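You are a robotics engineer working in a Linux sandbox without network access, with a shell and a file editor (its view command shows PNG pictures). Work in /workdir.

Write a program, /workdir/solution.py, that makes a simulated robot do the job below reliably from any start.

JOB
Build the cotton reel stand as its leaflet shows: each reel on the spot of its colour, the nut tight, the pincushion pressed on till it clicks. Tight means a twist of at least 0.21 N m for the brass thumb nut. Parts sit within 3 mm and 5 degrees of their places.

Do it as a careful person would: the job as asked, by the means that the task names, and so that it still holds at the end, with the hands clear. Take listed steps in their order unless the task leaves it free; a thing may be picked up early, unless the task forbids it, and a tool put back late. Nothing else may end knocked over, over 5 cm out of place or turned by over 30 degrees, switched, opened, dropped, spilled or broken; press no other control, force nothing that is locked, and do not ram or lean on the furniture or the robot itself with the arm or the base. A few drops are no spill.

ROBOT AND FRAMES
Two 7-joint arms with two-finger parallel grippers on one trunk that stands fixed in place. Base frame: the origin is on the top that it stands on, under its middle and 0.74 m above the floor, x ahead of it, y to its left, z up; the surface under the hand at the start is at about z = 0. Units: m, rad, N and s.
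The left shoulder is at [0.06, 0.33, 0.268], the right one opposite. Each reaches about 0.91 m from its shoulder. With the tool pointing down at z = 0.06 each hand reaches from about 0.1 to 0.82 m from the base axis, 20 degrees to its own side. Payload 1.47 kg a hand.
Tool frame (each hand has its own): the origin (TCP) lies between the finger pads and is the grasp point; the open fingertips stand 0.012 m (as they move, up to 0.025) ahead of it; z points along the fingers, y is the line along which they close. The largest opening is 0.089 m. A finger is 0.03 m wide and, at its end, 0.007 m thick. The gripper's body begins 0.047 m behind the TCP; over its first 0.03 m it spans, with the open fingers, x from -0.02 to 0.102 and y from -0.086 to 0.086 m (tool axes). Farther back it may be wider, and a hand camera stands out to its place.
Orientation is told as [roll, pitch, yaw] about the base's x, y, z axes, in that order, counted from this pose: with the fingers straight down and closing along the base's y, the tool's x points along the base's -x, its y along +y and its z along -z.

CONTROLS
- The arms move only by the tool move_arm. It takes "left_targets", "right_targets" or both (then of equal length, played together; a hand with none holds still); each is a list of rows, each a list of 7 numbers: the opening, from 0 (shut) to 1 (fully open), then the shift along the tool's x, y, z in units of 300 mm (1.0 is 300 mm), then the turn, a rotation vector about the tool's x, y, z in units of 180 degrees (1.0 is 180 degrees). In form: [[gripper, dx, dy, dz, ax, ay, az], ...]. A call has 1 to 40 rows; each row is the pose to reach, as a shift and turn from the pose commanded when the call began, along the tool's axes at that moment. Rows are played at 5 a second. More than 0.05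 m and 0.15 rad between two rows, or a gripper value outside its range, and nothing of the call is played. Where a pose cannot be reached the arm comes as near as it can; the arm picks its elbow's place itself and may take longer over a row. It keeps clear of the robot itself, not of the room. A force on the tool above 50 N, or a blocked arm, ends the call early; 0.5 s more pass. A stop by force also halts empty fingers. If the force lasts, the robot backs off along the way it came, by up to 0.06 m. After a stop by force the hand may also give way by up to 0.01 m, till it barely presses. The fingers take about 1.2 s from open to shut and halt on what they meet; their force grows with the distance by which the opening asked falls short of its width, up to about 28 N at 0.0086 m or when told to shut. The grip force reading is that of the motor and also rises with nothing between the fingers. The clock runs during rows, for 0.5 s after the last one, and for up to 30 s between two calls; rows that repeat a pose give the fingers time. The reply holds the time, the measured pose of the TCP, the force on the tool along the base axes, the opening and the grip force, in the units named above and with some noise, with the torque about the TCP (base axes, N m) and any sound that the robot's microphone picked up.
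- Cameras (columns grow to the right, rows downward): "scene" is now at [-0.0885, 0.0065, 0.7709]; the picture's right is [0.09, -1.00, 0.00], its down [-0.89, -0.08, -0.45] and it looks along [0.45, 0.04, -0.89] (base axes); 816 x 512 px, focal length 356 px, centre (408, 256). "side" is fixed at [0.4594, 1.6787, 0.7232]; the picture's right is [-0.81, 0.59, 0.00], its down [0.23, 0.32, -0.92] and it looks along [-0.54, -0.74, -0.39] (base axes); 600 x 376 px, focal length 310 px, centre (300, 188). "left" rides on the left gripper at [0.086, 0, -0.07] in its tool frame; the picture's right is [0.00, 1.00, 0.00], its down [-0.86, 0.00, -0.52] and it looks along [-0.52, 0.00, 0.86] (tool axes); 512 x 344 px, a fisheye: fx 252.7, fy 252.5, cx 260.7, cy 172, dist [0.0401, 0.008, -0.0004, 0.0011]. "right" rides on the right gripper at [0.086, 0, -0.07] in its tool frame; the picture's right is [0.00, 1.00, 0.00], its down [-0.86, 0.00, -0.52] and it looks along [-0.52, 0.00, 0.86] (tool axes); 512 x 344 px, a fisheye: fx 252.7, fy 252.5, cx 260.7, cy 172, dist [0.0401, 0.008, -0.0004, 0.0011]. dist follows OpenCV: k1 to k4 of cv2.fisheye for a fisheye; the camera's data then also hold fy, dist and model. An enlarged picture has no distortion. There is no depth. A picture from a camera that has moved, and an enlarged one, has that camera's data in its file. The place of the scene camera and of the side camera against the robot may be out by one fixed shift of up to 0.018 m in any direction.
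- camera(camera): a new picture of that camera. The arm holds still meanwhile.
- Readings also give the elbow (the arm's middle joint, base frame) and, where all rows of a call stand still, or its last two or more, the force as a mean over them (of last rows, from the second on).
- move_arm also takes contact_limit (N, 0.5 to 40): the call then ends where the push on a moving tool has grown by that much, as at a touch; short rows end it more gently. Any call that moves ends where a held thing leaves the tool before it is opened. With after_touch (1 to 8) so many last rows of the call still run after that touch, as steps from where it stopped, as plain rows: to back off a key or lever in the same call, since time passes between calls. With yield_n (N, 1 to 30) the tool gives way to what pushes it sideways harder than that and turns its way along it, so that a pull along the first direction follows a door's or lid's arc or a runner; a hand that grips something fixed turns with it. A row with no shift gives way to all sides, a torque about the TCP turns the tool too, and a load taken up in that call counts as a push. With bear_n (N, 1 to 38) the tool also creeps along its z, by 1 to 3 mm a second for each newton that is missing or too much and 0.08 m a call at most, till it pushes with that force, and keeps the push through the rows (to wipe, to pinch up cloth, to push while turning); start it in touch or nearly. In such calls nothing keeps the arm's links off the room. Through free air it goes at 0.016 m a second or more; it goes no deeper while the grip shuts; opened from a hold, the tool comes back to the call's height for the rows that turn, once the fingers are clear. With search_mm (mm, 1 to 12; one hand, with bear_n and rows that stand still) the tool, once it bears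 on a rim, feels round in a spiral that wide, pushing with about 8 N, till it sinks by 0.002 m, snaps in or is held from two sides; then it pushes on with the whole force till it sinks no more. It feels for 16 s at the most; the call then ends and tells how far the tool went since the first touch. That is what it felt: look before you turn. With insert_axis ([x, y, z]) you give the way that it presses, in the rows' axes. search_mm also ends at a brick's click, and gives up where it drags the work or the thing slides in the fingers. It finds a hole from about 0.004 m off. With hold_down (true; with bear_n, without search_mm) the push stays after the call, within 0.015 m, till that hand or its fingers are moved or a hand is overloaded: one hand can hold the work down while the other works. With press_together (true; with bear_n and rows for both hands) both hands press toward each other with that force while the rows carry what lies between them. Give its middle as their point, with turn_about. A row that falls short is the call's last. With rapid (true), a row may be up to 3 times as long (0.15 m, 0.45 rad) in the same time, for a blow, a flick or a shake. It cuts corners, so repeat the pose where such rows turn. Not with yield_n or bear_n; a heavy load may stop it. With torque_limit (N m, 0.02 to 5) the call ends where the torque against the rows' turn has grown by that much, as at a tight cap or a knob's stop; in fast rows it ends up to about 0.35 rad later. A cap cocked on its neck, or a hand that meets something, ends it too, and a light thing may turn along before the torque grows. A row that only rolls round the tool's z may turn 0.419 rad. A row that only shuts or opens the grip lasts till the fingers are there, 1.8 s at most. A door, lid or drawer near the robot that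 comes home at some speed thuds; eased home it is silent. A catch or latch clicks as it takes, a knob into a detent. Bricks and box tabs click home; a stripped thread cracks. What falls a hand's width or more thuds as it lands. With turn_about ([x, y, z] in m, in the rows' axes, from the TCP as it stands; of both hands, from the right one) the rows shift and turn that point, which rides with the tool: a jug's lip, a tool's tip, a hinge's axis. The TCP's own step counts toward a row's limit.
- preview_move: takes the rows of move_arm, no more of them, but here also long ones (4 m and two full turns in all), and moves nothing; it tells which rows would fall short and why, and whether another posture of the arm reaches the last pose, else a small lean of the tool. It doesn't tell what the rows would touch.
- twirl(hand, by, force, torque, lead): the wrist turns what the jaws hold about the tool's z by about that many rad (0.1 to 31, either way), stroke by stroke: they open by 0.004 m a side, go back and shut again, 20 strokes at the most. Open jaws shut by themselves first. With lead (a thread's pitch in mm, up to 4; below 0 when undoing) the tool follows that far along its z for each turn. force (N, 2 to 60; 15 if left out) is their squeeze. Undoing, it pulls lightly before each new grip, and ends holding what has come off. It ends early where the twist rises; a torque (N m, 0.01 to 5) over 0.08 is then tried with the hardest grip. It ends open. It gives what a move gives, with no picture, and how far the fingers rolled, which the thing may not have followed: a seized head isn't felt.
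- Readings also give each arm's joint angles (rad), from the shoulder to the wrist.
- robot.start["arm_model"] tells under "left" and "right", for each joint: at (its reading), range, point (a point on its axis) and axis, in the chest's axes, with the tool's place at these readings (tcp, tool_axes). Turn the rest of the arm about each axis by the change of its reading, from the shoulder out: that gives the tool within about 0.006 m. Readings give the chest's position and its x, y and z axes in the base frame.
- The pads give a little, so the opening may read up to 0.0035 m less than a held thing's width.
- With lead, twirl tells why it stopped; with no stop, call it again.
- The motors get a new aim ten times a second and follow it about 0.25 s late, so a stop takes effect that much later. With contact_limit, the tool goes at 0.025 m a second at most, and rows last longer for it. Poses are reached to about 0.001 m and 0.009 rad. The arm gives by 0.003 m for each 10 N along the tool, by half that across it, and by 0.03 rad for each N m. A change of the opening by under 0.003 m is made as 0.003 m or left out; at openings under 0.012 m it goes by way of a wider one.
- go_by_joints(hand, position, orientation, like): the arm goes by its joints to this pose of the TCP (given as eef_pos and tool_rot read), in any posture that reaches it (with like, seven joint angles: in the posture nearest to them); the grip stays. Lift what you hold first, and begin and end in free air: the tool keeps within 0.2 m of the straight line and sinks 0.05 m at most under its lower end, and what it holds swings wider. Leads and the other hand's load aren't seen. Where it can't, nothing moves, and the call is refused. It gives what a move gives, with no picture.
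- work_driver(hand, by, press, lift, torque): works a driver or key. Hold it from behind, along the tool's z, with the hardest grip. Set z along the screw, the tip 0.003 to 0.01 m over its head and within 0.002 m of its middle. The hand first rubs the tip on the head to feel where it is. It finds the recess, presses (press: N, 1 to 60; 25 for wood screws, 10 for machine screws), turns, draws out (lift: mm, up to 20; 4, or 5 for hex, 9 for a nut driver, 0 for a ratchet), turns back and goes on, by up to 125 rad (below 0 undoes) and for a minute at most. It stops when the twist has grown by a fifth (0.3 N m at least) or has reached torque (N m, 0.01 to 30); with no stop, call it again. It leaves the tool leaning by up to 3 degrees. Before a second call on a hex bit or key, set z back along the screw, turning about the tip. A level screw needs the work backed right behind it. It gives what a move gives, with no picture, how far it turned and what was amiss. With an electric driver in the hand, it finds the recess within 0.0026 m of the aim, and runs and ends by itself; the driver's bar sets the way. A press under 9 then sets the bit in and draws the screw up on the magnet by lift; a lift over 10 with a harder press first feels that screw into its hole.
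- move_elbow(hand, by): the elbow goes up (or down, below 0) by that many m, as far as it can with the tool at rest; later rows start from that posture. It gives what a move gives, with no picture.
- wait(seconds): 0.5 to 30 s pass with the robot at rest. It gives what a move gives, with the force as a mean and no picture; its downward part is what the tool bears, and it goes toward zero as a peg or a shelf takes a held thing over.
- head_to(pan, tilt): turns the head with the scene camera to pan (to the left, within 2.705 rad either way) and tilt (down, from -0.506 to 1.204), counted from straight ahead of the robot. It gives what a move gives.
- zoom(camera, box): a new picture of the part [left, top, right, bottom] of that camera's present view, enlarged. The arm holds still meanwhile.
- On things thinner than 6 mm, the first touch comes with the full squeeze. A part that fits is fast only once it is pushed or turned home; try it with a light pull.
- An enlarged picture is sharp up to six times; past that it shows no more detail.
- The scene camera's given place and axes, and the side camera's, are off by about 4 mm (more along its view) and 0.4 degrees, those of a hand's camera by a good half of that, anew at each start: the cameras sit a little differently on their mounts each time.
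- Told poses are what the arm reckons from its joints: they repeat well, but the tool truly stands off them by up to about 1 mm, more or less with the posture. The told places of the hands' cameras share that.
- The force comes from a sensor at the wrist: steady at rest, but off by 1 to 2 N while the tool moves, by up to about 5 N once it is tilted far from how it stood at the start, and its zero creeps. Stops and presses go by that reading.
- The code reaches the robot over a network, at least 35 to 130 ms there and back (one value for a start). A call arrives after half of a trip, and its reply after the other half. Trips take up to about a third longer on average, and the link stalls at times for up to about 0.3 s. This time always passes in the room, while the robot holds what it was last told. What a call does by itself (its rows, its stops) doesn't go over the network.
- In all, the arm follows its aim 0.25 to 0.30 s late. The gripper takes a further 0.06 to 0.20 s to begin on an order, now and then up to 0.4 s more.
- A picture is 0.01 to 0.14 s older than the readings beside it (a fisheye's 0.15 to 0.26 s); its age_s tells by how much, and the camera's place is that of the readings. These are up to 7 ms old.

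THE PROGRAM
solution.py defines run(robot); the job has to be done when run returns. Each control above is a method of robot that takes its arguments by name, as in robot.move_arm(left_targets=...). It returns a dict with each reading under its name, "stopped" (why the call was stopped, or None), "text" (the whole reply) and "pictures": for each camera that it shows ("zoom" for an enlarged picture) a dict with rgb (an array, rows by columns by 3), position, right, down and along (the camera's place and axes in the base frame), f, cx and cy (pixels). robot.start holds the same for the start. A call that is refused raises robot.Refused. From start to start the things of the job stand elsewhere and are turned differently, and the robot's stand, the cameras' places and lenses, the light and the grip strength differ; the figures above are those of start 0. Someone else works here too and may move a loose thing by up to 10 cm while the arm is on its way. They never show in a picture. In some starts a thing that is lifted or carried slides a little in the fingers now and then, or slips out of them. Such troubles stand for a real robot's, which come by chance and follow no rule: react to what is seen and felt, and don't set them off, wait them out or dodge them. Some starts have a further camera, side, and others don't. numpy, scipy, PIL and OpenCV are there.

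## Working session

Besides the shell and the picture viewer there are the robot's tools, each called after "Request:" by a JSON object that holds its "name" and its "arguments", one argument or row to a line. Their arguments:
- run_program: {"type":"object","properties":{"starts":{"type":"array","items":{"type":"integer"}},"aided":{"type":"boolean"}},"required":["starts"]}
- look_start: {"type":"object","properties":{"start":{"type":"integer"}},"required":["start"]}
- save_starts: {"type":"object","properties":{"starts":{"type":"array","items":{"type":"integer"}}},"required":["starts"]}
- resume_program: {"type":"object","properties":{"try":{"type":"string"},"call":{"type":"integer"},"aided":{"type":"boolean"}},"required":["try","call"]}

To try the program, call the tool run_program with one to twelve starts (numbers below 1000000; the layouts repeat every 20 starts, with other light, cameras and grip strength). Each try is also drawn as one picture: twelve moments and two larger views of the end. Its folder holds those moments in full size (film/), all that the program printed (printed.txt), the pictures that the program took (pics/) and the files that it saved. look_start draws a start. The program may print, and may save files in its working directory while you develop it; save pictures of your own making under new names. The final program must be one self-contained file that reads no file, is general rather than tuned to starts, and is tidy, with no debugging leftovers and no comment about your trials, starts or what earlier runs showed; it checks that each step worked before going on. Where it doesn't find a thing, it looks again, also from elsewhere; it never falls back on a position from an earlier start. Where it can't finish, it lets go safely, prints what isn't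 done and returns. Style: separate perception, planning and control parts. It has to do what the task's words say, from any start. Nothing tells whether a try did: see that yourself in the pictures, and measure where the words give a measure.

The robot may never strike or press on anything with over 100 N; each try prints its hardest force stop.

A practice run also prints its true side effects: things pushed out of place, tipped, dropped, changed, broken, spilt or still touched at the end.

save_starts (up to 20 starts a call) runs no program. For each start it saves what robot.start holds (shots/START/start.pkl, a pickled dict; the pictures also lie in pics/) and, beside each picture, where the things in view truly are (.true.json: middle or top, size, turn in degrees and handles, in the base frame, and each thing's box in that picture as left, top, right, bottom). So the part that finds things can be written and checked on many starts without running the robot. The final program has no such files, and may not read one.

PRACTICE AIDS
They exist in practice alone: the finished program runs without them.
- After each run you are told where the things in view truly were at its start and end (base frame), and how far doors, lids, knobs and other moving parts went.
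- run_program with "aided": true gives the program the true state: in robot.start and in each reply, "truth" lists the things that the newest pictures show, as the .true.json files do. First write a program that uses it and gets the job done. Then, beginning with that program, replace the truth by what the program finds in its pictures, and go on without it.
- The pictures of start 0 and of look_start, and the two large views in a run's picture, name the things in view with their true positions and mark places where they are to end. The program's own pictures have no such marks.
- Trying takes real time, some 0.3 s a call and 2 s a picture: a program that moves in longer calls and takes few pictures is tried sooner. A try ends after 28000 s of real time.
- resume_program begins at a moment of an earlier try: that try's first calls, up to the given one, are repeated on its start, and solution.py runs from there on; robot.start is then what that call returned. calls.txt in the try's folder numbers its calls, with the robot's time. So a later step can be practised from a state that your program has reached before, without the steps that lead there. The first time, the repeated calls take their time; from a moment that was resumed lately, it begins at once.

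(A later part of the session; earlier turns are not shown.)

```bash
cd /workdir && cat src/10_perception.py
```

```text
# ======================================================================================
# Perception
# ======================================================================================

# Each paint's usual colour; only its chromaticity is used.
PAINTS = {
    "wood": (197, 151, 104), "red": (187, 62, 56), "orange": (218, 112, 51),
    "yellow": (204, 166, 49), "green": (70, 128, 71), "blue": (66, 95, 159),
    "purple": (114, 70, 135), "pink": (210, 132, 140), "white": (204, 194, 175),
    "brass": (130, 93, 23), "velvet": (169, 61, 62),
}
TABLE_PAINT = np.array([118.0, 133.0, 137.0])
SUNLIGHT = np.array([1.07, 1.0, 0.88])          # how a patch of sun tints a colour
SHEEN = np.array([0.62, 1.0, 1.0])              # velvet looks greyer at its outline
DARK_MATERIALS = ("black", "bore")
MATERIALS = ("unknown", "hidden", "steel", "thread", *DARK_MATERIALS, *PAINTS)
UNKNOWN, HIDDEN, STEEL, THREAD = range(4)
MOUNT_SPREADS = np.array([0.0015, 0.0015, 0.0025, 0.003, 0.003, 0.003])


def chromaticity(rgb):
    """Two colour coordinates that do not change with brightness."""
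    rgb = np.asarray(rgb, np.float32) + 2
    opponents = np.float32([[0.707, 0.408], [-0.707, 0.408], [0.0, -0.816]])
    return rgb @ opponents / rgb.sum(-1, keepdims=True)


def paint_likeness(chroma, material):
    """From 0 to 1, how near chromaticities are to that of a paint, in shade or in sun."""
    light = SHEEN if material == "velvet" else SUNLIGHT
    paint, tinted = chromaticity([PAINTS[material], light * PAINTS[material]])
    strength = np.linalg.norm(paint)
    x, y = paint / strength
    scale = np.float32([[x, -y], [y, x]]) / np.float32([0.03 + 0.1 * strength,
                                                        0.02 + 0.02 * strength])
    offset, tint = (chroma - paint) @ scale, (tinted - paint) @ scale
    offset -= np.clip(offset @ tint / (tint @ tint), 0, 1)[..., None] * tint
    return 1 / (1 + ((offset ** 2).sum(-1) / 3) ** 2)


def white_balance(rgb):
    """Gains that take out the tint of the lamps and the camera, told by the shaded table."""
    pixels = cv2.blur(np.float32(rgb), (5, 5))[::4, ::4].reshape(-1, 3)
    gains = np.log(TABLE_PAINT / (pixels[pixels[:, 1] > 45] + 1))
    gains -= gains[:, 1:2]
    gains = gains[np.linalg.norm(gains, axis=1) < 0.36]
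    coolest_first = gains[np.argsort(gains[:, 2] - gains[:, 0])]
    return np.float32(np.exp(np.median(coolest_first[:len(gains) // 5], axis=0)))


@dataclass(frozen=True)
class Camera:
    """A pinhole camera; its axes are the picture's right, its down and the line of sight."""
    position: np.ndarray
    axes: np.ndarray
    focal: float
    centre: np.ndarray
    size: tuple

    def project(self, points):
        local = (points - self.position) @ self.axes
        return local[..., :2] / np.maximum(local[..., 2:], 0.005) * self.focal + self.centre

    def on_level(self, pixel, height):
        """Where a pixel's ray meets the level plane at this height, or None."""
        ray = self.axes @ np.append((np.asarray(pixel) - self.centre) / self.focal, 1.0)
        if ray[2] > -0.2:
            return None
        return self.position + ray * (height - self.position[2]) / ray[2]

    def inside(self, pixels, border=0.0):
        return np.all((pixels >= border) & (pixels <= np.subtract(self.size, 1 + border)), axis=-1)

    def pixel_size(self, point):
        return max((point - self.position) @ self.axes[:, 2], 0.005) / self.focal

    def corrected(self, error):
        """The camera after a shift and a turn, both given in its own axes."""
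        return replace(self, position=self.position + self.axes @ error[:3],
                       axes=self.axes @ turn(error[3:]))

    def window(self, corner, size):
        return replace(self, centre=self.centre - corner, size=tuple(int(s) for s in size))

    def shrunk(self, factor):
        return replace(self, focal=self.focal / factor, centre=(self.centre + 0.5) / factor - 0.5,
                       size=(self.size[0] // factor, self.size[1] // factor))


class View:
    """A picture with its camera. A hand's view also knows where its own fingers are."""

    def __init__(self, picture, gains, mount_error=np.zeros(6), opening=None):
        self.rgb = cv2.GaussianBlur(np.float32(picture["rgb"]) * gains, (0, 0), 0.7)
        axes = np.column_stack([picture["right"], picture["down"], picture["along"]])
        self.told = Camera(np.array(picture["position"], float), turn(rotation_vector(axes)),
                           picture["f"], np.array([picture["cx"], picture["cy"]]) - 0.5,
                           self.rgb.shape[1::-1])
        self.camera = self.told.corrected(mount_error)
        self.opening = opening
        self.tool = Frame(self.told.position, self.told.axes).carry(HAND_CAMERA.inverse())
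        self.log = np.log(self.rgb + 12)
        self.chroma = chromaticity(self.rgb)
        self._likeness = {}

    def likeness(self, material, factor=1):
        """For each pixel, from 0 to 1, how much it looks like the material."""
        if (material, factor) not in self._likeness:
            if factor == 1:
                result = self._compare(material)
            else:
                width, height = self.camera.shrunk(factor).size
                result = cv2.resize(self.likeness(material)[:height * factor, :width * factor],
                                    (width, height), interpolation=cv2.INTER_AREA)
            self._likeness[material, factor] = result.astype(np.float32)
        return self._likeness[material, factor]

    def _compare(self, material):
        if material in DARK_MATERIALS:
            return np.clip((0.72 - self._relative_brightness()) / 0.25, 0, 1)
        table = paint_likeness(chromaticity(TABLE_PAINT), material)
        result = np.clip((paint_likeness(self.chroma, material) - table) / (1 - table), 0, 1)
        if material == "white":
            result *= np.clip((self._relative_brightness() - 0.35) / 0.25, 0, 1)
        return result

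    def _relative_brightness(self):
        """Brightness against the brightest nearby, which shadows change little."""
        brightness = self.rgb.max(-1)
        reach = 2 * int(0.045 * self.camera.focal / (1 if self.opening is not None else 5)) + 1
        smooth = cv2.blur(brightness, (3, 3))
        return brightness / (cv2.dilate(smooth, np.ones((reach, reach), np.uint8)) + 1)

    def finger_corners(self):
        boxes = finger_boxes(self.opening) if self.opening is not None else ()
        return [self.tool.point(list(itertools.product(*zip(*box)))) for box in boxes]


def sample(image, pixels):
    grid = np.asarray(pixels, np.float32).reshape(-1, pixels.shape[-2], 2)
    values = cv2.remap(image, grid, None, cv2.INTER_LINEAR, borderMode=cv2.BORDER_REPLICATE)
    return values.reshape(pixels.shape[:-1] + image.shape[2:])


# ---- Drawing a part as a camera would see it -----------------------------------------

def circle(solid, radius, z):
    return RING * radius + [solid.x, solid.y, z]


def fill_hull(canvas, camera, points, value):
    pixels = np.clip(camera.project(points), -4000, 4000)
    cv2.fillConvexPoly(canvas, cv2.convexHull(np.int32(np.round(pixels * 16))), value, shift=4)


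def draw(canvas, camera, body, material=None):
    """Paints the body's materials, or all of it in one material, from far to near."""
    body = body.facing(camera.position)
    eye = (camera.position - body.origin) @ body.axes[:, 2]
    facing = [s for s in body.shape.solids if s.z0 < s.z1 or (eye > s.z1 if s.z1 else eye < 0)]
    for solid in sorted(facing, key=lambda s: -abs((s.z0 + s.z1) / 2 - eye)):
        rims = np.vstack([circle(solid, solid.r0, solid.z0), circle(solid, solid.r1, solid.z1)])
        fill_hull(canvas, camera, body.point(rims), MATERIALS.index(material or solid.material))


def render(camera, body, in_front=(), fingers=()):
    """The material that each pixel should show."""
    canvas = np.zeros(camera.size[::-1], np.uint8)
    draw(canvas, camera, body)
    for other in in_front:
        draw(canvas, camera, other, "hidden")
    for corners in fingers:
        fill_hull(canvas, camera, corners, HIDDEN)
    return canvas


def frame_round(camera, body, border):
    """Corner and size of the box of pixels that holds the body."""
    rims = [circle(s, r, z)[::4] for s in body.shape.solids if s.material != "steel"
            for r, z in ((s.r0, s.z0), (s.r1, s.z1))]
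    pixels = np.clip(camera.project(body.point(np.vstack(rims))), -1500, 2500)
    corner = np.floor(pixels.min(0) - border).astype(int)
    return corner, np.ceil(pixels.max(0) + border).astype(int) - corner


def cut(image, corner, size, outside=0.0):
    """A box of the image, filled up where it lies outside."""
    result = np.full((size[1], size[0]), outside, image.dtype)
    low, high = np.maximum(corner, 0), np.minimum(corner + size, image.shape[1::-1])
    if np.all(high > low):
        a, b = low - corner, high - corner
        result[a[1]:b[1], a[0]:b[0]] = image[low[1]:high[1], low[0]:high[0]]
    return result


# ---- Finding a part by its colours ---------------------------------------------------

class Sighting(NamedTuple):
    body: Body
    score: float


def resemblance(view, body, factor=1, reach=0, in_front=(), alone=True):
    """How well the picture shows the body, from 0 to 1, at each shift of up to reach pixels.

    Every material has to be where the body has it and, for a body that stands alone, not in
    the band round it.
    """
    camera = view.camera.shrunk(factor)
    band = max(2, round(0.3 * min(body.shape.radius, 0.03) / camera.pixel_size(body.middle)))
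    corner, size = frame_round(camera, body, band + 1)
    nothing = np.zeros((2 * reach + 1, 2 * reach + 1), np.float32)
    if size.max() > 1200:
        return nothing
    labels = render(camera.window(corner, size), body, in_front,
                    view.finger_corners() if reach == 0 else ())

    def mean_over(mask, material):
        mask = np.float32(mask / mask.sum())
        patch = cut(view.likeness(material, factor), corner - reach, size + 2 * reach)
        if reach == 0:
            return (patch * mask).sum(keepdims=True)
        return cv2.matchTemplate(patch, mask, cv2.TM_CCORR)

    depths = {MATERIALS[m]: cv2.distanceTransform(np.uint8(labels == m), cv2.DIST_L2, 3).clip(0, 4)
              for m in np.unique(labels) if m > THREAD and (labels == m).sum() >= 6}
    if not depths:
        return nothing
    terms = [mean_over(depth ** 2, material) for material, depth in depths.items()]
    weights = [(0.4 if material == "bore" else 1.0) * min(1.0, depth[depth > 0].mean() / 2.5) ** 2
               for material, depth in depths.items()]
    weights = list(np.divide(weights, max(weights)))
    own = ((labels > HIDDEN) & (labels != STEEL)).astype(np.uint8)
    grown = [cv2.dilate(own, cv2.getStructuringElement(cv2.MORPH_ELLIPSE, (2 * k + 1,) * 2))
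             for k in (1, band + 1)]
    around = (grown[1] > grown[0]) & (labels == UNKNOWN)
    if alone and around.any():
        vivid = [material for material in depths if material not in ("white", *DARK_MATERIALS)]
        if body.shape.pins:
            vivid = ["wood"]
        spill = sum(mean_over(around, material) for material in vivid
                    if material != "wood" or body.bottom < BASE_TOP / 2)
        terms.append(1 - 1.5 * spill)
        weights.append(1.5)
    logs = [w * np.log(np.clip(t, 0.02, 1)) for w, t in zip(weights, terms)]
    return np.exp(sum(logs) / sum(weights))


def best_match(view, poses, pixel, factor, reach):
    """The score and the place of the pose that the picture shows best within reach of a pixel."""
    camera, best = view.camera.shrunk(factor), Sighting(None, 0.0)
    for pose in poses:
        anchor = camera.on_level(pixel, pose.middle[2])
        if anchor is None or not (-0.15 < anchor[0] < 0.9 and abs(anchor[1]) < 1.0):
            break
        scores = resemblance(view, pose.shifted(anchor - pose.middle), factor, reach)
        _, score, _, peak = cv2.minMaxLoc(scores)
        middle = camera.on_level(np.add(pixel, peak) - reach, pose.middle[2])
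        if score > best.score and middle is not None:
            best = Sighting(pose.shifted(middle - pose.middle), score)
    return best


def candidates(view, poses, count=4):
    """The likeliest places of a part. poses lists the ways in which it may rest."""
    shape = poses[0].shape
    ahead = view.camera.on_level(np.divide(view.camera.size, 2), 0.0)
    pixel = view.camera.pixel_size(ahead) if ahead is not None else 0.001
    factor = max(1, round(max(shape.radius / 16, 0.0011) / pixel))
    camera, reach = view.camera.shrunk(factor), 24
    materials = {solid.material for solid in shape.solids} & {*PAINTS, "black"}
    if shape is CUSHION:
        materials.remove("wood")                # it is hidden from above
    paints = [view.likeness(material, factor) > 0.5 for material in materials]
    found = []
    for cell in itertools.product(*(range(reach, s + reach, 2 * reach) for s in camera.size)):
        near = np.s_[max(cell[1] - 2 * reach, 0):cell[1] + 2 * reach,
                     max(cell[0] - 2 * reach, 0):cell[0] + 2 * reach]
        if sum(np.count_nonzero(paint[near]) < 6 for paint in paints) <= len(paints) // 3:
            found.append(best_match(view, poses, cell, factor, reach))
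    best = []
    for body, score in sorted(found, key=lambda sighting: -sighting.score):
        if score > 0.3 and len(best) < count and all(
                np.linalg.norm(body.middle - other.middle) > shape.radius for other in best):
            centred = best_match(view, poses, camera.project(body.middle), factor, reach // 3)
            best.append(centred.body or body)
    return best


# ---- Measuring a part by its edges ---------------------------------------------------

class Edges(NamedTuple):
    """Points on a part's rims, with where the picture shows each of them."""
    local: np.ndarray
    pixels: np.ndarray
    normals: np.ndarray
    weights: np.ndarray

    def misses(self, camera, body):
        return ((camera.project(body.point(self.local)) - self.pixels) * self.normals).sum(1)


def side_lines(solid, eye):
    """Points on the two lines in which an eye, given in the part's frame, sees its sides."""
    bearing = np.arctan2(eye[1], eye[0])
    aside = np.arccos(min(solid.r0 / (np.hypot(*eye[:2]) + 1e-9), 1.0))
    return [solid.r0 * heading(bearing + way * aside) + UP * z
            for way in (-1, 1) for z in np.arange(solid.z0 + 0.002, solid.z1 - 0.001, 0.002)]


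def visible_rims(view, body, in_front):
    """The rim points at which the material changes: place, pixel, normal and both materials.

    The base's own rim is rounded and is left out. The sides of a lying part count as rims.
    """
    solids = [s for s in body.shape.solids if s.material != "steel" and s.r0 < BASE.radius]
    rims = {(s.x, s.y, r, z): circle(s, r, z) for s in solids
            for r, z in ((s.r0, s.z0), (s.r1, s.z1))
            if not any(lid.z0 == z < lid.z1 and lid.r0 > r and s.z0 < z for lid in solids)}
    sides = [point for s in solids if s.r0 == s.r1 and not body.upright
             for point in side_lines(s, body.inverse().point(view.camera.position))]
    local = np.vstack([*rims.values(), *sides])
    tangents = np.vstack([np.cross(UP, RING)] * len(rims) + [UP] * len(sides))
    camera = view.camera
    pixels = camera.project(body.point(local))
    normals = (camera.project(body.point(local + 1e-4 * tangents)) - pixels)[:, ::-1] * [1, -1]
    normals /= np.linalg.norm(normals, axis=1, keepdims=True) + 1e-12
    labels = render(camera, body, in_front, view.finger_corners())
    at = np.round([pixels - 1.6 * normals, pixels + 1.6 * normals]).astype(int)
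    at = np.clip(at, 0, np.subtract(camera.size, 1))
    before, after = both = labels[at[..., 1], at[..., 0]]
    keep = (before != after) & camera.inside(pixels, 4) & ~np.isin(both, (HIDDEN, STEEL)).any(0)
    return local[keep], pixels[keep], normals[keep], before[keep], after[keep]


def measure_edges(view, body, reach, in_front=()):
    """Looks up to reach metres across each rim for a step between the expected materials."""
    local, pixels, normals, before, after = visible_rims(view, body, in_front)
    if len(local) < 12:
        return None
    span = int(np.clip(reach / view.camera.pixel_size(body.middle), 2, 60))
    offsets = np.arange(-span - 2.5, span + 2.6, 0.5)
    lines = pixels[:, None] + offsets[:, None] * normals[:, None]
    colours = sample(view.log, lines)
    step = colours[:, 6:-4] - colours[:, 4:-6]
    contrast = np.linalg.norm(step - 0.6 * step.mean(2, keepdims=True), axis=2)
    strength = np.sqrt(contrast)
    for materials, shifted in ((before, lines[:, :-10]), (after, lines[:, 10:])):
        for material in np.unique(materials[materials > THREAD]):
            rows = materials == material
            strength[rows] *= 0.2 + 0.8 * sample(view.likeness(MATERIALS[material]), shifted[rows])
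    peaks = (contrast[:, 1:-1] >= contrast[:, :-2]) & (contrast[:, 1:-1] >= contrast[:, 2:])
    strength = strength[:, 1:-1] * peaks
    rows, best = np.arange(len(local)), strength.argmax(1)
    a, b, c = (contrast[rows, best + k] for k in range(3))
    offset = offsets[best + 6] + 0.25 * np.clip((a - c) / np.minimum(a - 2 * b + c, -1e-6), -1, 1)
    weights = np.clip((strength[rows, best] - 0.08) / 0.15, 0, 1)
    return Edges(local, pixels + offset[:, None] * normals, normals, weights)


def nearest_last(view, bodies):
    """The bodies in the order in which they cover one another."""
    return sorted(bodies, key=lambda body: (round(body.origin[2], 3),
                                            -np.linalg.norm(body.origin - view.camera.position)))


def measure_together(view, body, riders, reach, in_front):
    """The edges of a body and of the parts that stand on it, which are given in its frame."""
    bodies = [body] + nearest_last(view, map(body.carry, riders))
    found = []
    for k, part in enumerate(b.facing(view.camera.position) for b in bodies):
        edges = measure_edges(view, part, reach, [*bodies[k + 1:], *in_front])
        if edges is not None:
            found.append(edges._replace(local=body.inverse().point(part.point(edges.local))))
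    return Edges(*map(np.concatenate, zip(*found))) if found else None


class Fit(NamedTuple):
    body: Body
    support: float                              # the share of its rims that the picture shows
    edges: Edges = None


def edge_support(view, body, edges):
    tolerance = max(1.2, 0.0005 / view.camera.pixel_size(body.middle))
    return float(np.mean(edges.weights * (abs(edges.misses(view.camera, body)) < tolerance)))


def fit_edges(view, place, spreads, reaches, in_front=(), riders=()):
    """Fits place(values) -> body to the picture; spreads are the values' likely sizes."""
    spreads = np.asarray(spreads, float)
    values = np.zeros(len(spreads))
    for reach in reaches:
        body = place(values * spreads)
        edges = measure_together(view, body, riders, reach, in_front)
        if edges is None:
            return Fit(body, 0.0)

        def residuals(v):
            return np.append(edges.weights * edges.misses(view.camera, place(v * spreads)), v)

        scale = max(0.5, 0.2 * reach / view.camera.pixel_size(body.middle))
        values = least_squares(residuals, values, loss="cauchy", f_scale=scale, max_nfev=15).x
    body = place(values * spreads)
    return Fit(body, edge_support(view, body, edges), edges)


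def fit_resting(view, body, in_front=(), riders=(), reach=0.004, loose_height=False):
    """Measures a part that rests at a known height: its x, y and turn about the vertical."""
    def place(values):
        shift = [values[0], values[1], values[3] if loose_height else 0.0]
        return body.turned(turn(UP * values[2]), body.middle).shifted(shift)

    turnable = bool(body.shape.pins) or abs(body.axes[2, 2]) < 0.95
    spreads = [0.02, 0.02, 0.5 if turnable else 0.0] + [0.005] * loose_height
    reaches = [reach] + [r for r in (0.006, 0.0024, 0.0012, 0.0008) if r < reach]
    return fit_edges(view, place, spreads, reaches, in_front, riders)


def fit_on_pin(view, body, in_front):
    """Measures a part on its pin, on which it may stand higher or lower than expected."""
    def place(values):
        return body.turned(turn(UP * values[3]), body.origin).shifted(values[:3])

    spreads = [0.0003, 0.0003, 0.01, 0.3 * bool(body.shape.pins)]
    return fit_edges(view, place, spreads, (0.004, 0.0025, 0.0012, 0.0008), in_front)


def fit_any_twist(fit, body):
    """The best of fit(body); the tier is tried turned further and further till it fits well."""
    best = fit(body)
    for twist in np.outer(np.arange(0.15, np.pi, 0.15), (1, -1)).flat:
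        if body.shape is not TIER or best.support > 0.6:
            break
        best = max(best, fit(body.turned(turn(UP * twist), body.origin)), key=lambda f: f.support)
    return best


def calibrate(views, fits):
    """The error of a hand camera's mount, from fits of the base in views from several sides.

    Returns the error, the base's place, and the largest mean miss in any view, in metres.
    """
    first = fits[0].body.at_height(0.0)

    def place(values):
        return first.turned(turn(UP * values[8]), first.origin).shifted([*values[6:8], 0.0])

    def misses(values):
        base = place(values)
        return [fit.edges.weights * fit.edges.misses(view.told.corrected(values[:6]), base)
                * view.camera.pixel_size(base.origin) for view, fit in zip(views, fits)]

    def residuals(values):
        return np.concatenate([*misses(values), 0.001 * values[:6] / MOUNT_SPREADS]) / 0.0003

    values = least_squares(residuals, np.zeros(9), loss="soft_l1", x_scale=0.003).x
    return values[:6], place(values), max(abs(m).mean() for m in misses(values))


def fit_held(view, held):
    """Measures a part that may have slid in the fingers; the fit is in the robot's frame."""
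    def placer(start):
        def place(values):
            twist = turn([0.0, values[3], 0.0]) @ turn(start.axes[:, 2] * values[4])
            return view.tool.carry(start.turned(twist, PAD).shifted(values[:3]))
        return place

    spreads = [0.003, 0.001, 0.003, 0.05, 0.1 * bool(held.shape.pins)]
    down = -view.tool.axes[2]
    return max((fit_edges(view, placer(held.shifted(down * slide)), spreads,
                          (0.003, 0.002, 0.0012, 0.0008)) for slide in (0.0, 0.005, 0.01, 0.015)),
               key=lambda fit: fit.support)


def resting_poses(shape, level=0.0, lean=0.0):
    """The part on a level, with its axis leaning so far, turned in each way that shows."""
    body = Body(np.zeros(3), turn([0.0, lean, 0.0]), shape).resting_on(level)
    turns = 1 if lean % np.pi == 0 and not shape.pins else 12 if shape.reversible else 24
    return [body.turned(turn(UP * k * np.pi / 12), body.middle) for k in range(turns)]


def judge(view, fit, in_front=(), alone=True):
    """A score from 0 to 1 for a fit, by its colours and its edges."""
    colours = float(resemblance(view, fit.body, in_front=in_front, alone=alone)[0, 0])
    return Sighting(fit.body, colours ** 0.7 * fit.support ** 0.3)


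def sightings(view, poses):
    """The places at which the picture seems to show a part."""
    shape = poses[0].shape
    reach = max(0.004, shape.radius / 7, 0.0 if poses[0].upright else shape.height / 8)
    return [judge(view, fit_resting(view, body, reach=reach)) for body in candidates(view, poses)]


# ---- The room ------------------------------------------------------------------------

FAR_LEFT = 0.8                                  # the y beyond which the table is of no concern


def edge_score(view, image, inner, outer, step):
    """For each row of point pairs, the share in which the image is higher at the inner point."""
    pixels = [view.camera.project(points) for points in (inner, outer)]
    seen = view.camera.inside(pixels[0]) & view.camera.inside(pixels[1])
    rise = sample(image, pixels[0]) - sample(image, pixels[1])
    return (np.clip(rise / step, -1, 1) * seen).mean(-1)


def blueness(view):
    return cv2.GaussianBlur(view.log[..., 2] - view.log[..., 0], (0, 0), 0.8)


def find_wall(view, outward, along):
    """How far off, in this direction, the blue table ends at a wall; None if it isn't seen."""
    distances = np.arange(0.45, 1.0, 0.004)
    line = distances[:, None, None] * outward + along
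    scores = edge_score(view, blueness(view), line - 0.012 * outward, line + 0.012 * outward, 0.2)
    scores = np.convolve(scores, np.ones(5) / 5, "same")
    strong = np.flatnonzero(scores > max(0.1, 0.45 * scores.max()))
    if not len(strong):
        return None
    last = strong[strong > strong[-1] - 8]
    return float(distances[last[scores[last].argmax()]])


def find_walls(view):
    """The x of the wall ahead and the y of the wall to the right."""
    x, y = np.eye(3)[:2]
    right = find_wall(view, -y, np.linspace(-0.05, 0.7, 100)[:, None] * x)
    if right is None:
        return None
    ahead = find_wall(view, x, (np.linspace(0.0, 1.3, 130)[:, None] - right) * y)
    return None if ahead is None else (ahead, -right)


def leaflet_points(across, up):
    """Points on a leaflet whose foot's middle is at the origin; up runs from 0 to 1."""
    across, up = np.broadcast_arrays(across, up)
    return np.stack([up * LEAFLET_LEAN, across, up * LEAFLET_HEIGHT], -1)


def find_leaflets(view):
    """The middle of the foot of each leaflet that leans on the table."""
    half, gap = LEAFLET_WIDTH / 2, 0.01
    across, up = np.linspace(-half + gap, half - gap, 16), np.linspace(0.05, 0.95, 12)
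    inner, outer = (np.vstack([leaflet_points(across, d / 0.3), leaflet_points(across, 1 - d / 0.3),
                               leaflet_points(half - d, up), leaflet_points(d - half, up)])
                    for d in (gap, -gap))
    feet = np.array([(x, y, 0.0) for x in np.arange(0.3, 0.7, 0.005)
                     for y in np.arange(-0.7, 1.1, 0.006)])
    red = cv2.dilate(view.log[..., 0], np.ones((2, 2), np.uint8))
    scores = np.concatenate([edge_score(view, red, some + inner, some + outer, 0.2)
                             for some in np.array_split(feet[:, None], 20)])
    result = []
    while scores.max() > 0.4:
        result.append(feet[scores.argmax()])
        scores[abs(feet[:, 1] - result[-1][1]) < LEAFLET_WIDTH] = 0
    return result
```

```bash
cd /workdir && cat src/20_planning.py
```

```text
# ======================================================================================
# Planning
# ======================================================================================

ROW_SHIFT, ROW_TURN = 0.042, 0.14               # the most that one row moves the tool
TOUCH_MARGIN = 0.0025                           # kept from things beside a grasp
SWING_MARGIN = 0.02                             # kept from things while travelling
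FIXTURE_MARGIN = 4 * TOUCH_MARGIN               # kept from the walls and the robot itself
SWING_FLOOR = 0.095                             # long ways stay above all loose parts
FINGER_CLEARANCE = 0.008                        # on each side of a part that is to be taken
RELEASE_CLEARANCE = 0.004
PAD_REACH = 0.009                               # how far off their middle the pads may grip
LOOK_RISE = 0.09                                # above a grasp, the hand looks at the part
HOVER_GAP = 0.018                               # between a held part and the tip of its pin
SET_GAP = 0.001                                 # a part is let go this high above its seat
ELBOW_RANGE = (0.75, 3.02)                      # neither stretched out nor folded up
FOREARM_RANGE, LEAST_BEND = (-1.35, 1.35), 0.15  # beyond these the wrist may flip over
MOST_SWIVEL = 0.45                              # of the third joint
WRIST = np.array([0.0, 0.0, -0.247])            # in the tool's frame
YAWS = np.arange(24) * np.pi / 12


# ---- The arm's kinematics ------------------------------------------------------------

class Posture(NamedTuple):
    joints: np.ndarray
    tool: Frame
    points: np.ndarray                          # a point on each joint's axis
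    axes: np.ndarray

    def links(self):
        """Spheres (x, y, z, radius) that hold the arm from above its shoulder to the hand."""
        (_, shoulder, upper, elbow, _, wrist, flange), axes = self.points, self.axes
        forearm = wrist + axes[4] * ((elbow - wrist) @ axes[4])
        spheres = [(shoulder + 0.65 * (upper - shoulder), 0.06), (upper, 0.06),
                   (elbow + 0.055 * axes[3], 0.06), (elbow - 0.055 * axes[3], 0.06),
                   (wrist + 0.04 * axes[5], 0.05), (wrist - 0.04 * axes[5], 0.05), (flange, 0.04)]
        spheres += [(forearm + t * (wrist - forearm), 0.055) for t in (0.3, 0.45, 0.6, 0.8)]
        spheres += [(forearm + 0.27 * (wrist - forearm) + side * axes[3], 0.05)
                    for side in (-0.065, 0.065)]
        spheres += [(self.tool.point([0, 0, z]), 0.044) for z in (-0.19, -0.225, -0.26)]
        return np.array([[*centre, radius] for centre, radius in spheres])

    def outline(self):
        """Spheres that hold the whole arm with its shoulder and its hand."""
        shoulder, across = self.points[1], self.axes[1]
        spheres = [(shoulder + t * across + rise * (self.points[2] - shoulder), 0.065)
                   for t in (-0.07, 0.0, 0.07) for rise in (0.0, 0.35)]
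        spheres += [(self.tool.point(local), radius) for local, radius in (
            ((0, 0, -0.11), 0.065), ((0.09, 0, -0.085), 0.04),
            ((0, 0.045, -0.045), 0.05), ((0, -0.045, -0.045), 0.05), ((0, 0, -0.01), 0.05))]
        return np.vstack([self.links(), [[*centre, radius] for centre, radius in spheres]])


class Chain:
    """The joints of one arm."""

    def __init__(self, model, chest):
        self.rest = np.array(model["at"])
        self.low, self.high = np.transpose(model["range"]) + [[0.05], [-0.05]]
        self.low[3], self.high[3] = ELBOW_RANGE
        self.low[4], self.high[4] = FOREARM_RANGE
        self.low[5] = LEAST_BEND
        self.points = np.add(model["point"], chest)
        self.axes = model["axis"] / np.linalg.norm(model["axis"], axis=1, keepdims=True)
        self.tool = Frame(np.add(model["tcp"], chest), np.transpose(model["tool_axes"]))
        self.shoulder = self.points[1]

    def posture(self, joints):
        rotation, shift = np.eye(3), np.zeros(3)
        points, axes = np.empty((7, 3)), np.empty((7, 3))
        for k, angle in enumerate(joints - self.rest):
            points[k], axes[k] = rotation @ self.points[k] + shift, rotation @ self.axes[k]
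            rotation = rotation @ turn(self.axes[k] * angle)
            shift = points[k] - rotation @ self.points[k]
        return Posture(joints, Frame(shift, rotation).carry(self.tool), points, axes)

    def follow(self, posture, pose, swivel=None):
        """The posture that the least joint motion gives for a pose nearby, or None.

        This is how the arm itself follows rows. A swivel fixes the third joint.
        """
        before = posture.joints
        for _ in range(3):
            tool = posture.tool
            jacobian = np.vstack([np.cross(posture.axes, tool.origin - posture.points).T,
                                  posture.axes.T, np.eye(7)[2] * (swivel is not None)])
            error = np.concatenate([pose.origin - tool.origin,
                                    rotation_vector(pose.axes @ tool.axes.T),
                                    [(swivel or 0.0) - posture.joints[2]]])
            step = np.linalg.solve(jacobian.T @ jacobian + 1e-6 * np.eye(7), jacobian.T @ error)
            posture = self.posture(posture.joints + step)
        joints = posture.joints
        within = np.all((joints >= np.minimum(self.low, before - 0.01))
                        & (joints <= np.maximum(self.high, before + 0.01)))
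        smooth = abs(joints - before).max() < 0.6
        reached = np.linalg.norm(posture.tool.origin - pose.origin) < 0.001
        return posture if within and smooth and reached else None

    def bearing(self, point):
        return np.arctan2(*(point - self.shoulder)[1::-1])

    def reach(self, point):
        return np.linalg.norm((point - self.shoulder)[..., :2], axis=-1)


# ---- Obstacles -----------------------------------------------------------------------

def surface_points(boxes, spacing):
    points = []
    for low, high in boxes:
        lines = [np.linspace(a, b, 1 + int(np.ceil((b - a) / spacing))) for a, b in zip(low, high)]
        grid = np.stack(np.meshgrid(*lines), -1).reshape(-1, 3)
        on_face = np.isclose(grid[:, :2], low[:2]) | np.isclose(grid[:, :2], high[:2])
        points.append(grid[on_face.any(1) | np.isclose(grid[:, 2], high[2])])
    return np.vstack(points)


@lru_cache(maxsize=None)
def hand_points(opening, spacing):
    return surface_points(HAND_BOXES + finger_boxes(opening), spacing)


@dataclass(frozen=True)
class Obstacles:
    """What one arm has to keep clear of."""
    things: np.ndarray                          # posts round the parts
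    clutter: np.ndarray                         # posts round whatever else lies on the table
    leaflets: list
    walls: tuple
    robot_posts: np.ndarray
    other_arm: np.ndarray                       # spheres
    refused: tuple = ()                         # poses that the robot would not go to

    @classmethod
    def of(cls, world, chain, other_arm, without=None, refused=()):
        things = [post for shape, body in world.parts.items() if shape is not without
                  for post in body.posts()]
        robot_posts = [(0, 0, 0.055, 0.06), (0, 0, 0.04, 0.9)] + [
            (*shoulder[:2], *size) for shoulder in (chain.shoulder, other_arm.points[1])
            for size in ((0.062, 0.03), (0.052, 0.32))]
        return cls(np.reshape(things, (-1, 4)), world.clutter, world.leaflets, world.walls,
                   np.array(robot_posts), other_arm.outline(), tuple(refused))

    def with_body(self, body):
        return replace(self, things=np.vstack([self.things, body.posts()]))

    def on_table(self, points, radii=0.0, horizon=0.03):
        """The distance to each thing on the table that is within the horizon."""
        far = horizon + np.max(radii)
        low, high = points.min(0) - far, points.max(0) + far
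        result = [[horizon], [(leaflet_distances(foot, points) - radii).min() - 0.01
                              for foot in self.leaflets]]
        for posts in (self.things, self.clutter):
            near = posts[np.all((posts[:, :2] + posts[:, 2:3] > low[:2])
                                & (posts[:, :2] - posts[:, 2:3] < high[:2]), axis=1)
                         & (posts[:, 3] > low[2])]
            if len(near):
                lower = points[:, 2] <= max(near[:, 3].max() + far, points[:, 2].min())
                distances = post_distances(near, points[lower],
                                           np.broadcast_to(radii, lower.shape)[lower])
                result.append(distances if posts is self.things else [distances.min()])
        return np.concatenate(result)

    def to_fixtures(self, points, radii=0.0):
        """The distance to the walls and the robot, less what is uncertain about each."""
        ahead, right = self.walls
        to_walls = np.minimum(ahead - points[:, 0], points[:, 1] - right) - 0.017
        to_arm = (cdist(points, self.other_arm[:, :3]) - self.other_arm[:, 3]).min(1) - 0.02
        return min((np.minimum(to_walls, to_arm) - radii).min(),
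                   post_distances(self.robot_posts, points, radii).min() + 0.001)


# ---- Ways from pose to pose ----------------------------------------------------------

def line(start, goal, step=ROW_SHIFT):
    """The poses on the straight way to the goal, without the start."""
    distance, angle = start.gap_to(goal)
    count = max(1, int(np.ceil(max(distance / step, angle / ROW_TURN))))
    spin = rotation_vector(start.axes.T @ goal.axes)
    return [Frame(start.origin + t * (goal.origin - start.origin), start.axes @ turn(t * spin))
            for t in np.arange(1, count + 1) / count]


def tool_pose(pad_point, yaw, tilt=0.0, pad=PAD):
    """The tool with its pads at a point. A tilt above 0 lowers the camera's side."""
    axes = turn(UP * yaw) @ TOOL_DOWN @ turn([0.0, -tilt, 0.0])
    return Frame(pad_point - axes @ pad, axes)


class Target(NamedTuple):
    """A pose for the tool, to be reached straight down from this far above it."""
    pose: Frame
    cost: float = 0.0
    rise: float = 0.0


class Way(NamedTuple):
    """Travel to a pose above the target; from there the hand can go straight down to it."""
    steps: list
    above: Frame
    target: Frame
    posture: Posture                            # above the target
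    cost: float
    opening: float                              # that there is room for


class Planner:
    """Finds ways for one arm, with its fingers at some opening and perhaps a part in them."""

    def __init__(self, chain, obstacles, opening, held=None):
        self.chain, self.obstacles, self.opening = chain, obstacles, opening
        self.fine, self.coarse = (hand_points(round(opening, 3), s) for s in (0.007, 0.016))
        self.load = held.rim_points() if held else np.empty((0, 3))

    def crowding(self, pose, margin=TOUCH_MARGIN):
        """How tight a pose is for the hand: 0 in the open, infinite where it would touch."""
        points = pose.point(self.coarse)
        if points[:, 2].min() < 0.0005 or self.obstacles.to_fixtures(points) < 4 * margin:
            return np.inf
        distances = self.obstacles.on_table(pose.point(self.fine))
        if distances.min() < margin:
            return np.inf
        return float((np.clip(1 - distances / 0.025, 0, 1) ** 3).sum())

    def trace(self, posture, poses, swivel=np.inf):
        """The steps along the poses and the last posture, or None if the arm can't or mustn't.

        A step is a pose, or a posture that brings back an elbow which has drifted aside by
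        more than the swivel.
        """
        least, steps = min(FIXTURE_MARGIN, self.room_left(posture) - 0.002), []
        for pose in poses:
            posture = self.chain.follow(posture, pose)
            if posture is None or self.room_left(posture) < least:
                return None
            steps.append(pose)
            level = self.level_elbow(posture) if abs(posture.joints[2]) > swivel else None
            if level:
                posture = level
                steps.append(level)
        return steps, posture

    def room_left(self, posture):
        spheres = posture.links()
        centres, radii = spheres[:, :3], spheres[:, 3]
        return min(self.obstacles.to_fixtures(centres, radii),
                   self.obstacles.to_fixtures(posture.tool.point(self.coarse)),
                   self.obstacles.on_table(centres, radii).min(), (centres[:, 2] - radii).min())

    def level_elbow(self, posture):
        """The posture for the same pose with the arm in one upright plane, or None."""
        points = posture.tool.point(np.vstack([self.coarse, self.load]))
        if min(points[:, 2].min(), self.obstacles.on_table(points).min()) < 0.029:
            return None
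        for swivel in np.linspace(posture.joints[2], 0.0, 9)[1:]:
            posture = self.chain.follow(posture, posture.tool, swivel)
            if posture is None or self.room_left(posture) < FIXTURE_MARGIN:
                return None
        return posture

    def yaw_change(self, posture, goal):
        """The turn about the vertical, to the goal's yaw, that keeps the wrist within range."""
        start, end = (self.chain.bearing(pose.point(WRIST)) for pose in (posture.tool, goal))
        changes = wrap(goal.yaw - posture.tool.yaw) + np.array([0, 2, -2]) * np.pi
        rolls = posture.joints[6] + np.sign(posture.axes[6, 2]) * (changes - end + start)
        best = abs(rolls).argmin()
        return changes[best], rolls[best]

    def swing(self, start, goal, yaw_change):
        """Closely spaced poses that take the wrist round the shoulder; every third is a row."""
        chain = self.chain
        ends = np.array([(chain.bearing(p), chain.reach(p), p[2])
                         for p in (start.point(WRIST), goal.point(WRIST))])
        lean = rotation_vector((turn(UP * yaw_change) @ start.axes).T @ goal.axes)

        def pose_at(t):
            bearing, reach, z = ends[0] + t * (ends[1] - ends[0])
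            wrist = chain.shoulder * [1, 1, 0] + reach * heading(bearing) + UP * z
            axes = turn(UP * t * yaw_change) @ start.axes @ turn(t * lean)
            return Frame(wrist - axes @ WRIST, axes)

        tenths = [pose_at(t).gap_to(pose_at(t + 0.1)) for t in (0.0, 0.45, 0.9)]
        rows = int(10 * np.max(np.divide(tenths, (ROW_SHIFT, ROW_TURN)))) + 1
        return [pose_at(t) for t in np.linspace(0, 1, 3 * rows + 1)]

    def crossings(self, start, goal, yaw_change):
        """Yields ways up, across and down again that clear the table's things, the lowest first."""
        travel = np.linalg.norm((goal.origin - start.origin)[:2]) + 0.1 * abs(yaw_change)
        margin = min(SWING_MARGIN, TOUCH_MARGIN + 0.3 * travel)
        floor = SWING_FLOOR if travel > 0.05 else 0.0
        cloud = np.vstack([self.coarse, self.load])

        def is_free(pose):
            points = pose.point(cloud)
            return points[:, 2].min() > floor and self.obstacles.on_table(points).min() > margin

        lowest = min(start.origin[2], goal.origin[2])
        for height in np.arange(lowest, max(lowest, 0.42) + 0.01, 0.025):
            first, last = (p.at_height(max(p.origin[2], height)) for p in (start, goal))
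            if not (is_free(first) and is_free(last)):
                continue
            across = self.swing(first, last, yaw_change)
            if all(map(is_free, across)):
                before = line(start, first) + [first] if height > start.origin[2] else []
                after = [last] + line(last, goal) if height > goal.origin[2] else []
                yield before + across[3::3] + after

    def route(self, posture, start, goal):
        """The steps and the last posture of a way to the goal that the arm can take, or None."""
        yaw_change, _ = self.yaw_change(posture, goal)
        for poses in itertools.islice(self.crossings(start, goal, yaw_change), 2):
            traced = self.trace(posture, poses, MOST_SWIVEL)
            if traced:
                return traced
        return None

    def ways(self, posture, start, targets, most=40):
        """Yields ways to the targets, from the best on."""
        ranked = []
        for pose, cost, rise in targets:
            yaw_change, roll = self.yaw_change(posture, pose)
            cost += 0.03 * abs(yaw_change) + 0.5 * max(0.0, abs(roll) - 2.5)
            if self.within_reach(pose) and not any(map(pose.is_near, self.obstacles.refused)):
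                ranked.append((cost + self.crowding(pose), len(ranked), pose, rise))
        for cost, _, pose, rise in sorted(ranked)[:most]:
            above = pose.shifted(UP * rise)
            route = self.route(posture, start, above) if cost < np.inf else None
            if route and self.trace(route[1], line(above, pose)):
                yield Way(route[0], above, pose, route[1], cost, self.opening)

    def within_reach(self, pose):
        """A quick test by the distance of the wrist from the shoulder."""
        to_wrist = pose.point(WRIST) - self.chain.shoulder
        along = to_wrist @ pose.axes[:, 2]
        beside = np.sqrt(max(to_wrist @ to_wrist - along ** 2, 0.0)) - 0.076
        return 0.145 < np.hypot(along, beside) < 0.635


# ---- Where to put the hand -----------------------------------------------------------

def grasp_pose(body, point, yaw, tilt, offset=None):
    """The tool with its pads at a point of a resting part, or as near as the fingertips allow.

    The offset is the part's x between the pads; without one, it is near their lower edge.
    """
    pad = PAD + [offset or np.clip(0.016 * np.sin(tilt), -0.008, 0.008), 0.0, 0.0]
    tips = 0.015 * abs(np.sin(tilt)) - pad[0] * np.sin(tilt) + (FINGER_TIP - pad[2]) * np.cos(tilt)
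    return tool_pose(point + UP * max(body.bottom + tips + 0.003 - point[2], 0.0), yaw, tilt, pad)


def grasps(body):
    """Groups of like tool poses that take a resting part, from the best group on.

    Leaning and offset grasps reach parts close to other things. A part that lies on its side is
    best taken near one end and at a slant, so that a quarter turn of the hand stands it up. Where
    its sides are hemmed in, it is taken by its ends, or askew.
    """
    shape, axis = body.shape, body.axes[:, 2]
    tilts = (0.0, -0.3, 0.3, -0.6, 0.58, -0.9)
    styles = [(tilt, None) for tilt in tilts] + [(0.0, -PAD_REACH)]
    styles += [(tilt, PAD_REACH if tilt <= 0 else -PAD_REACH) for tilt in tilts]
    if abs(axis[2]) > 0.95:
        point = body.point(UP * shape.grip_height)
        return [[grasp_pose(body, point, yaw, *style) for yaw in YAWS] for style in styles]
    yaw, to_end = np.arctan2(axis[1], axis[0]), axis * max(shape.height / 2 - 0.008, 0.0)
    by_sides = [[grasp_pose(body, body.middle - end * np.sign(tilt) * to_end,
                            yaw + np.pi * (end < 0), tilt) for end in (1, -1)]
                for tilt in (0.6, -1.05, 0.35, 0.0, -0.3, -0.6)]
    skews = [(0.5, 1.5), (1 / 6, 5 / 6, 7 / 6, 11 / 6), (1 / 3, 2 / 3, 4 / 3, 5 / 3)]
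    return by_sides + [[grasp_pose(body, body.middle, yaw + skew * np.pi, *style) for skew in some]
                       for style in styles for some in skews]


def is_square(held):
    """Whether the fingers are on the round sides of a part that is given in the tool's frame."""
    return abs(held.axes[1, 2]) < 0.2


def gripped_width(held):
    """How far apart the fingers stand on a part that is given in the tool's frame."""
    shape, skew = held.shape, abs(held.axes[1, 2])
    if is_square(held):
        return shape.grip_width
    return shape.height * skew + shape.grip_width * np.sqrt(max(1 - skew ** 2, 0.0))


def open_width(held, clearance):
    return min(gripped_width(held) + 2 * clearance, FULL_OPENING)


def in_hand(tool, body):
    """The body in the tool's frame; of two like ends, the one nearer the hand is its top."""
    held = tool.inverse().carry(body)
    return held.facing(held.middle - UP)


def setting(held, foot, yaw, lean=0.0):
    """The tool's pose, at this yaw, that has the held part on a point, upright or leaning."""
    axis = TOOL_DOWN @ held.axes[:, 2]
    hinge = np.cross(axis, UP) + [0.0, 1e-9, 0.0]
    excess = np.arctan2(np.linalg.norm(hinge), axis[2]) - lean
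    axes = turn(UP * yaw) @ turn(hinge / np.linalg.norm(hinge) * excess) @ TOOL_DOWN
    return Frame(foot - axes @ held.origin, axes)


def seating(held, seat, yaw):
    """The tool's pose that puts the held part on its seat; the tier decides the yaw itself."""
    pose = setting(held, seat.origin, yaw)
    if held.shape.pins:
        pose = pose.turned(turn(UP * (seat.yaw - pose.carry(held).yaw)), seat.origin)
    return pose


def entry_height(shape):
    """The z at which a part's foot meets the tip of its pin."""
    if shape in ON_THE_ROD:
        return ROD_TIP
    return BASE_PIN_TIP if HOST[shape] is BASE else ON_THE_ROD[TIER] + TIER_PIN_TIP


def landing_height(shape):
    """The z down to which a part's foot slides on its pin."""
    if shape in ON_THE_ROD:
        return THREAD_START if shape is NUT else ON_THE_ROD[shape]
    return BASE_TOP if HOST[shape] is BASE else ON_THE_ROD[TIER] + TIER_TOP


def seatings(held, seat):
    """Targets at which the held part is let go on its pin.

    The column, whose rod meets the palm, and a reel held at a slant slide the last of the way.
    """
    shape, floor = held.shape, landing_height(held.shape)
    slide = 0.03 if shape is COLUMN else 0.012 if shape in SPOT_COLOUR else 0.002
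    gaps = np.arange(SET_GAP, slide, 0.005)
    return [Target(seating(held, seat.at_height(floor + gap), yaw), 60 * gap,
                   entry_height(shape) + HOVER_GAP - floor - gap)
            for yaw in YAWS[:1 if shape.pins else None] for gap in gaps if is_square(held)]


def free_spots(shape, world, obstacles, chains):
    """The best places at which to put a part down, with their costs: open, in both arms' reach."""
    spots = np.array([(x, y, 0.0) for x in np.arange(0.14, 0.6, 0.02)
                      for y in np.arange(-0.3, 0.31, 0.02)])
    reaches = np.array([chain.reach(spots) for chain in chains])
    strain = np.clip(np.maximum(0.25 - reaches, reaches - 0.52), 0, None).sum(0)
    room = np.array([min(obstacles.on_table(spot[None], horizon=0.12).min(),
                         obstacles.to_fixtures(spot[None]),
                         post_distances(world.clutter, spot[None]).min(initial=1.0) - 0.1)
                     for spot in spots]) - max(shape.radius, shape.height / 2)
    costs = np.where(room > 0.02, 1 + 20 * strain - 10 * np.minimum(room, 0.07), np.inf)
    best = []
    for k in np.argsort(costs):
        if len(best) < 6 and all(np.linalg.norm(spots[k] - spot) > 0.035 for spot, _ in best):
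            best.append((spots[k], costs[k]))
    return best


def set_downs(held, spots, lean=0.0):
    """Targets at which the held part is let go on a free spot."""
    if not (lean or is_square(held)):
        return []
    targets = []
    for (spot, cost), yaw in itertools.product(spots, YAWS[::2]):
        pose = setting(held, spot, yaw, lean)
        body = pose.carry(held)
        shift = (spot - body.middle) * [1, 1, 0] + UP * (SET_GAP - body.bottom)
        targets.append(Target(pose.shifted(shift), cost, LOOK_RISE))
    return targets


def way_to_fetch(chain, obstacles, posture, body, group, clearance, destinations):
    """The way to the best of some grasps from which the arm can go on to destinations(held)."""
    held = in_hand(group[0], body)
    if not destinations(held):
        return None
    at_grasp = obstacles.with_body(body) if body.upright else obstacles
    fetcher = Planner(chain, at_grasp, open_width(held, clearance))
    ways = fetcher.ways(posture, posture.tool, [Target(pose, 0.0, LOOK_RISE) for pose in group])
    for way in itertools.islice(ways, 12 if body.shape.pins else 2):
        held = in_hand(way.target, body)
        carrier = Planner(chain, obstacles, open_width(held, RELEASE_CLEARANCE), held)
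        for onward in carrier.ways(way.posture, way.above, destinations(held), most=12):
            farthest = max(chain.reach(w.target.origin) for w in (way, onward))
            return way._replace(cost=way.cost + onward.cost + 2 * farthest)
    return None


def viewpoints(point, yaws, height, behind, cost=0.0):
    """Targets from which the camera sees a point that is this far ahead of the fingers."""
    return [Target(tool_pose(point * [1, 1, 0] + UP * height - behind * heading(yaw), yaw), cost)
            for yaw in yaws]


def inspection_viewpoints(seat, third):
    """Targets that see a part on the stand at a slant, from one of three sides."""
    yaws, top = YAWS[8 * third:8 * third + 8:2], seat.origin[2] + seat.shape.height
    return (viewpoints(seat.origin, yaws, top + 0.05, 0.11)
            + viewpoints(seat.origin, yaws, 0.26, 0.05, 1.0))


def calibration_viewpoints(chain, base, quarter):
    """Targets that see the base from one of four sides, from two heights in turn."""
    yaws = chain.bearing(base.origin) + (quarter + 0.5) * np.pi / 2 + np.array([0.0, -0.3, 0.3])
    return (viewpoints(base.origin, yaws, 0.13, 0.11) * (quarter % 2)
            + viewpoints(base.origin, yaws, 0.23, 0.0, 1.0)
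            + viewpoints(base.origin, yaws, 0.23, 0.08, 1.0))


def search_points(world, near):
    """Points all over the table, from those closest to any of the given places on."""
    points = [np.array([x, y, 0.0]) for x in (0.1, 0.32, 0.54)
              for y in np.arange(0.5, world.walls[1], -0.2)]
    return sorted(points, key=lambda point: cdist([point], near).min())


def rest_poses(chain, outward, height):
    """High targets near the shoulder, turned out by about this angle."""
    side = np.sign(chain.shoulder[1])
    return [Target(tool_pose(chain.shoulder * [1, 1, 0] + 0.27 * heading(side * (outward - less))
                             + UP * height, yaw), less)
            for less in (0.0, 0.2, 0.4, 0.6) for yaw in YAWS[::2]]
```

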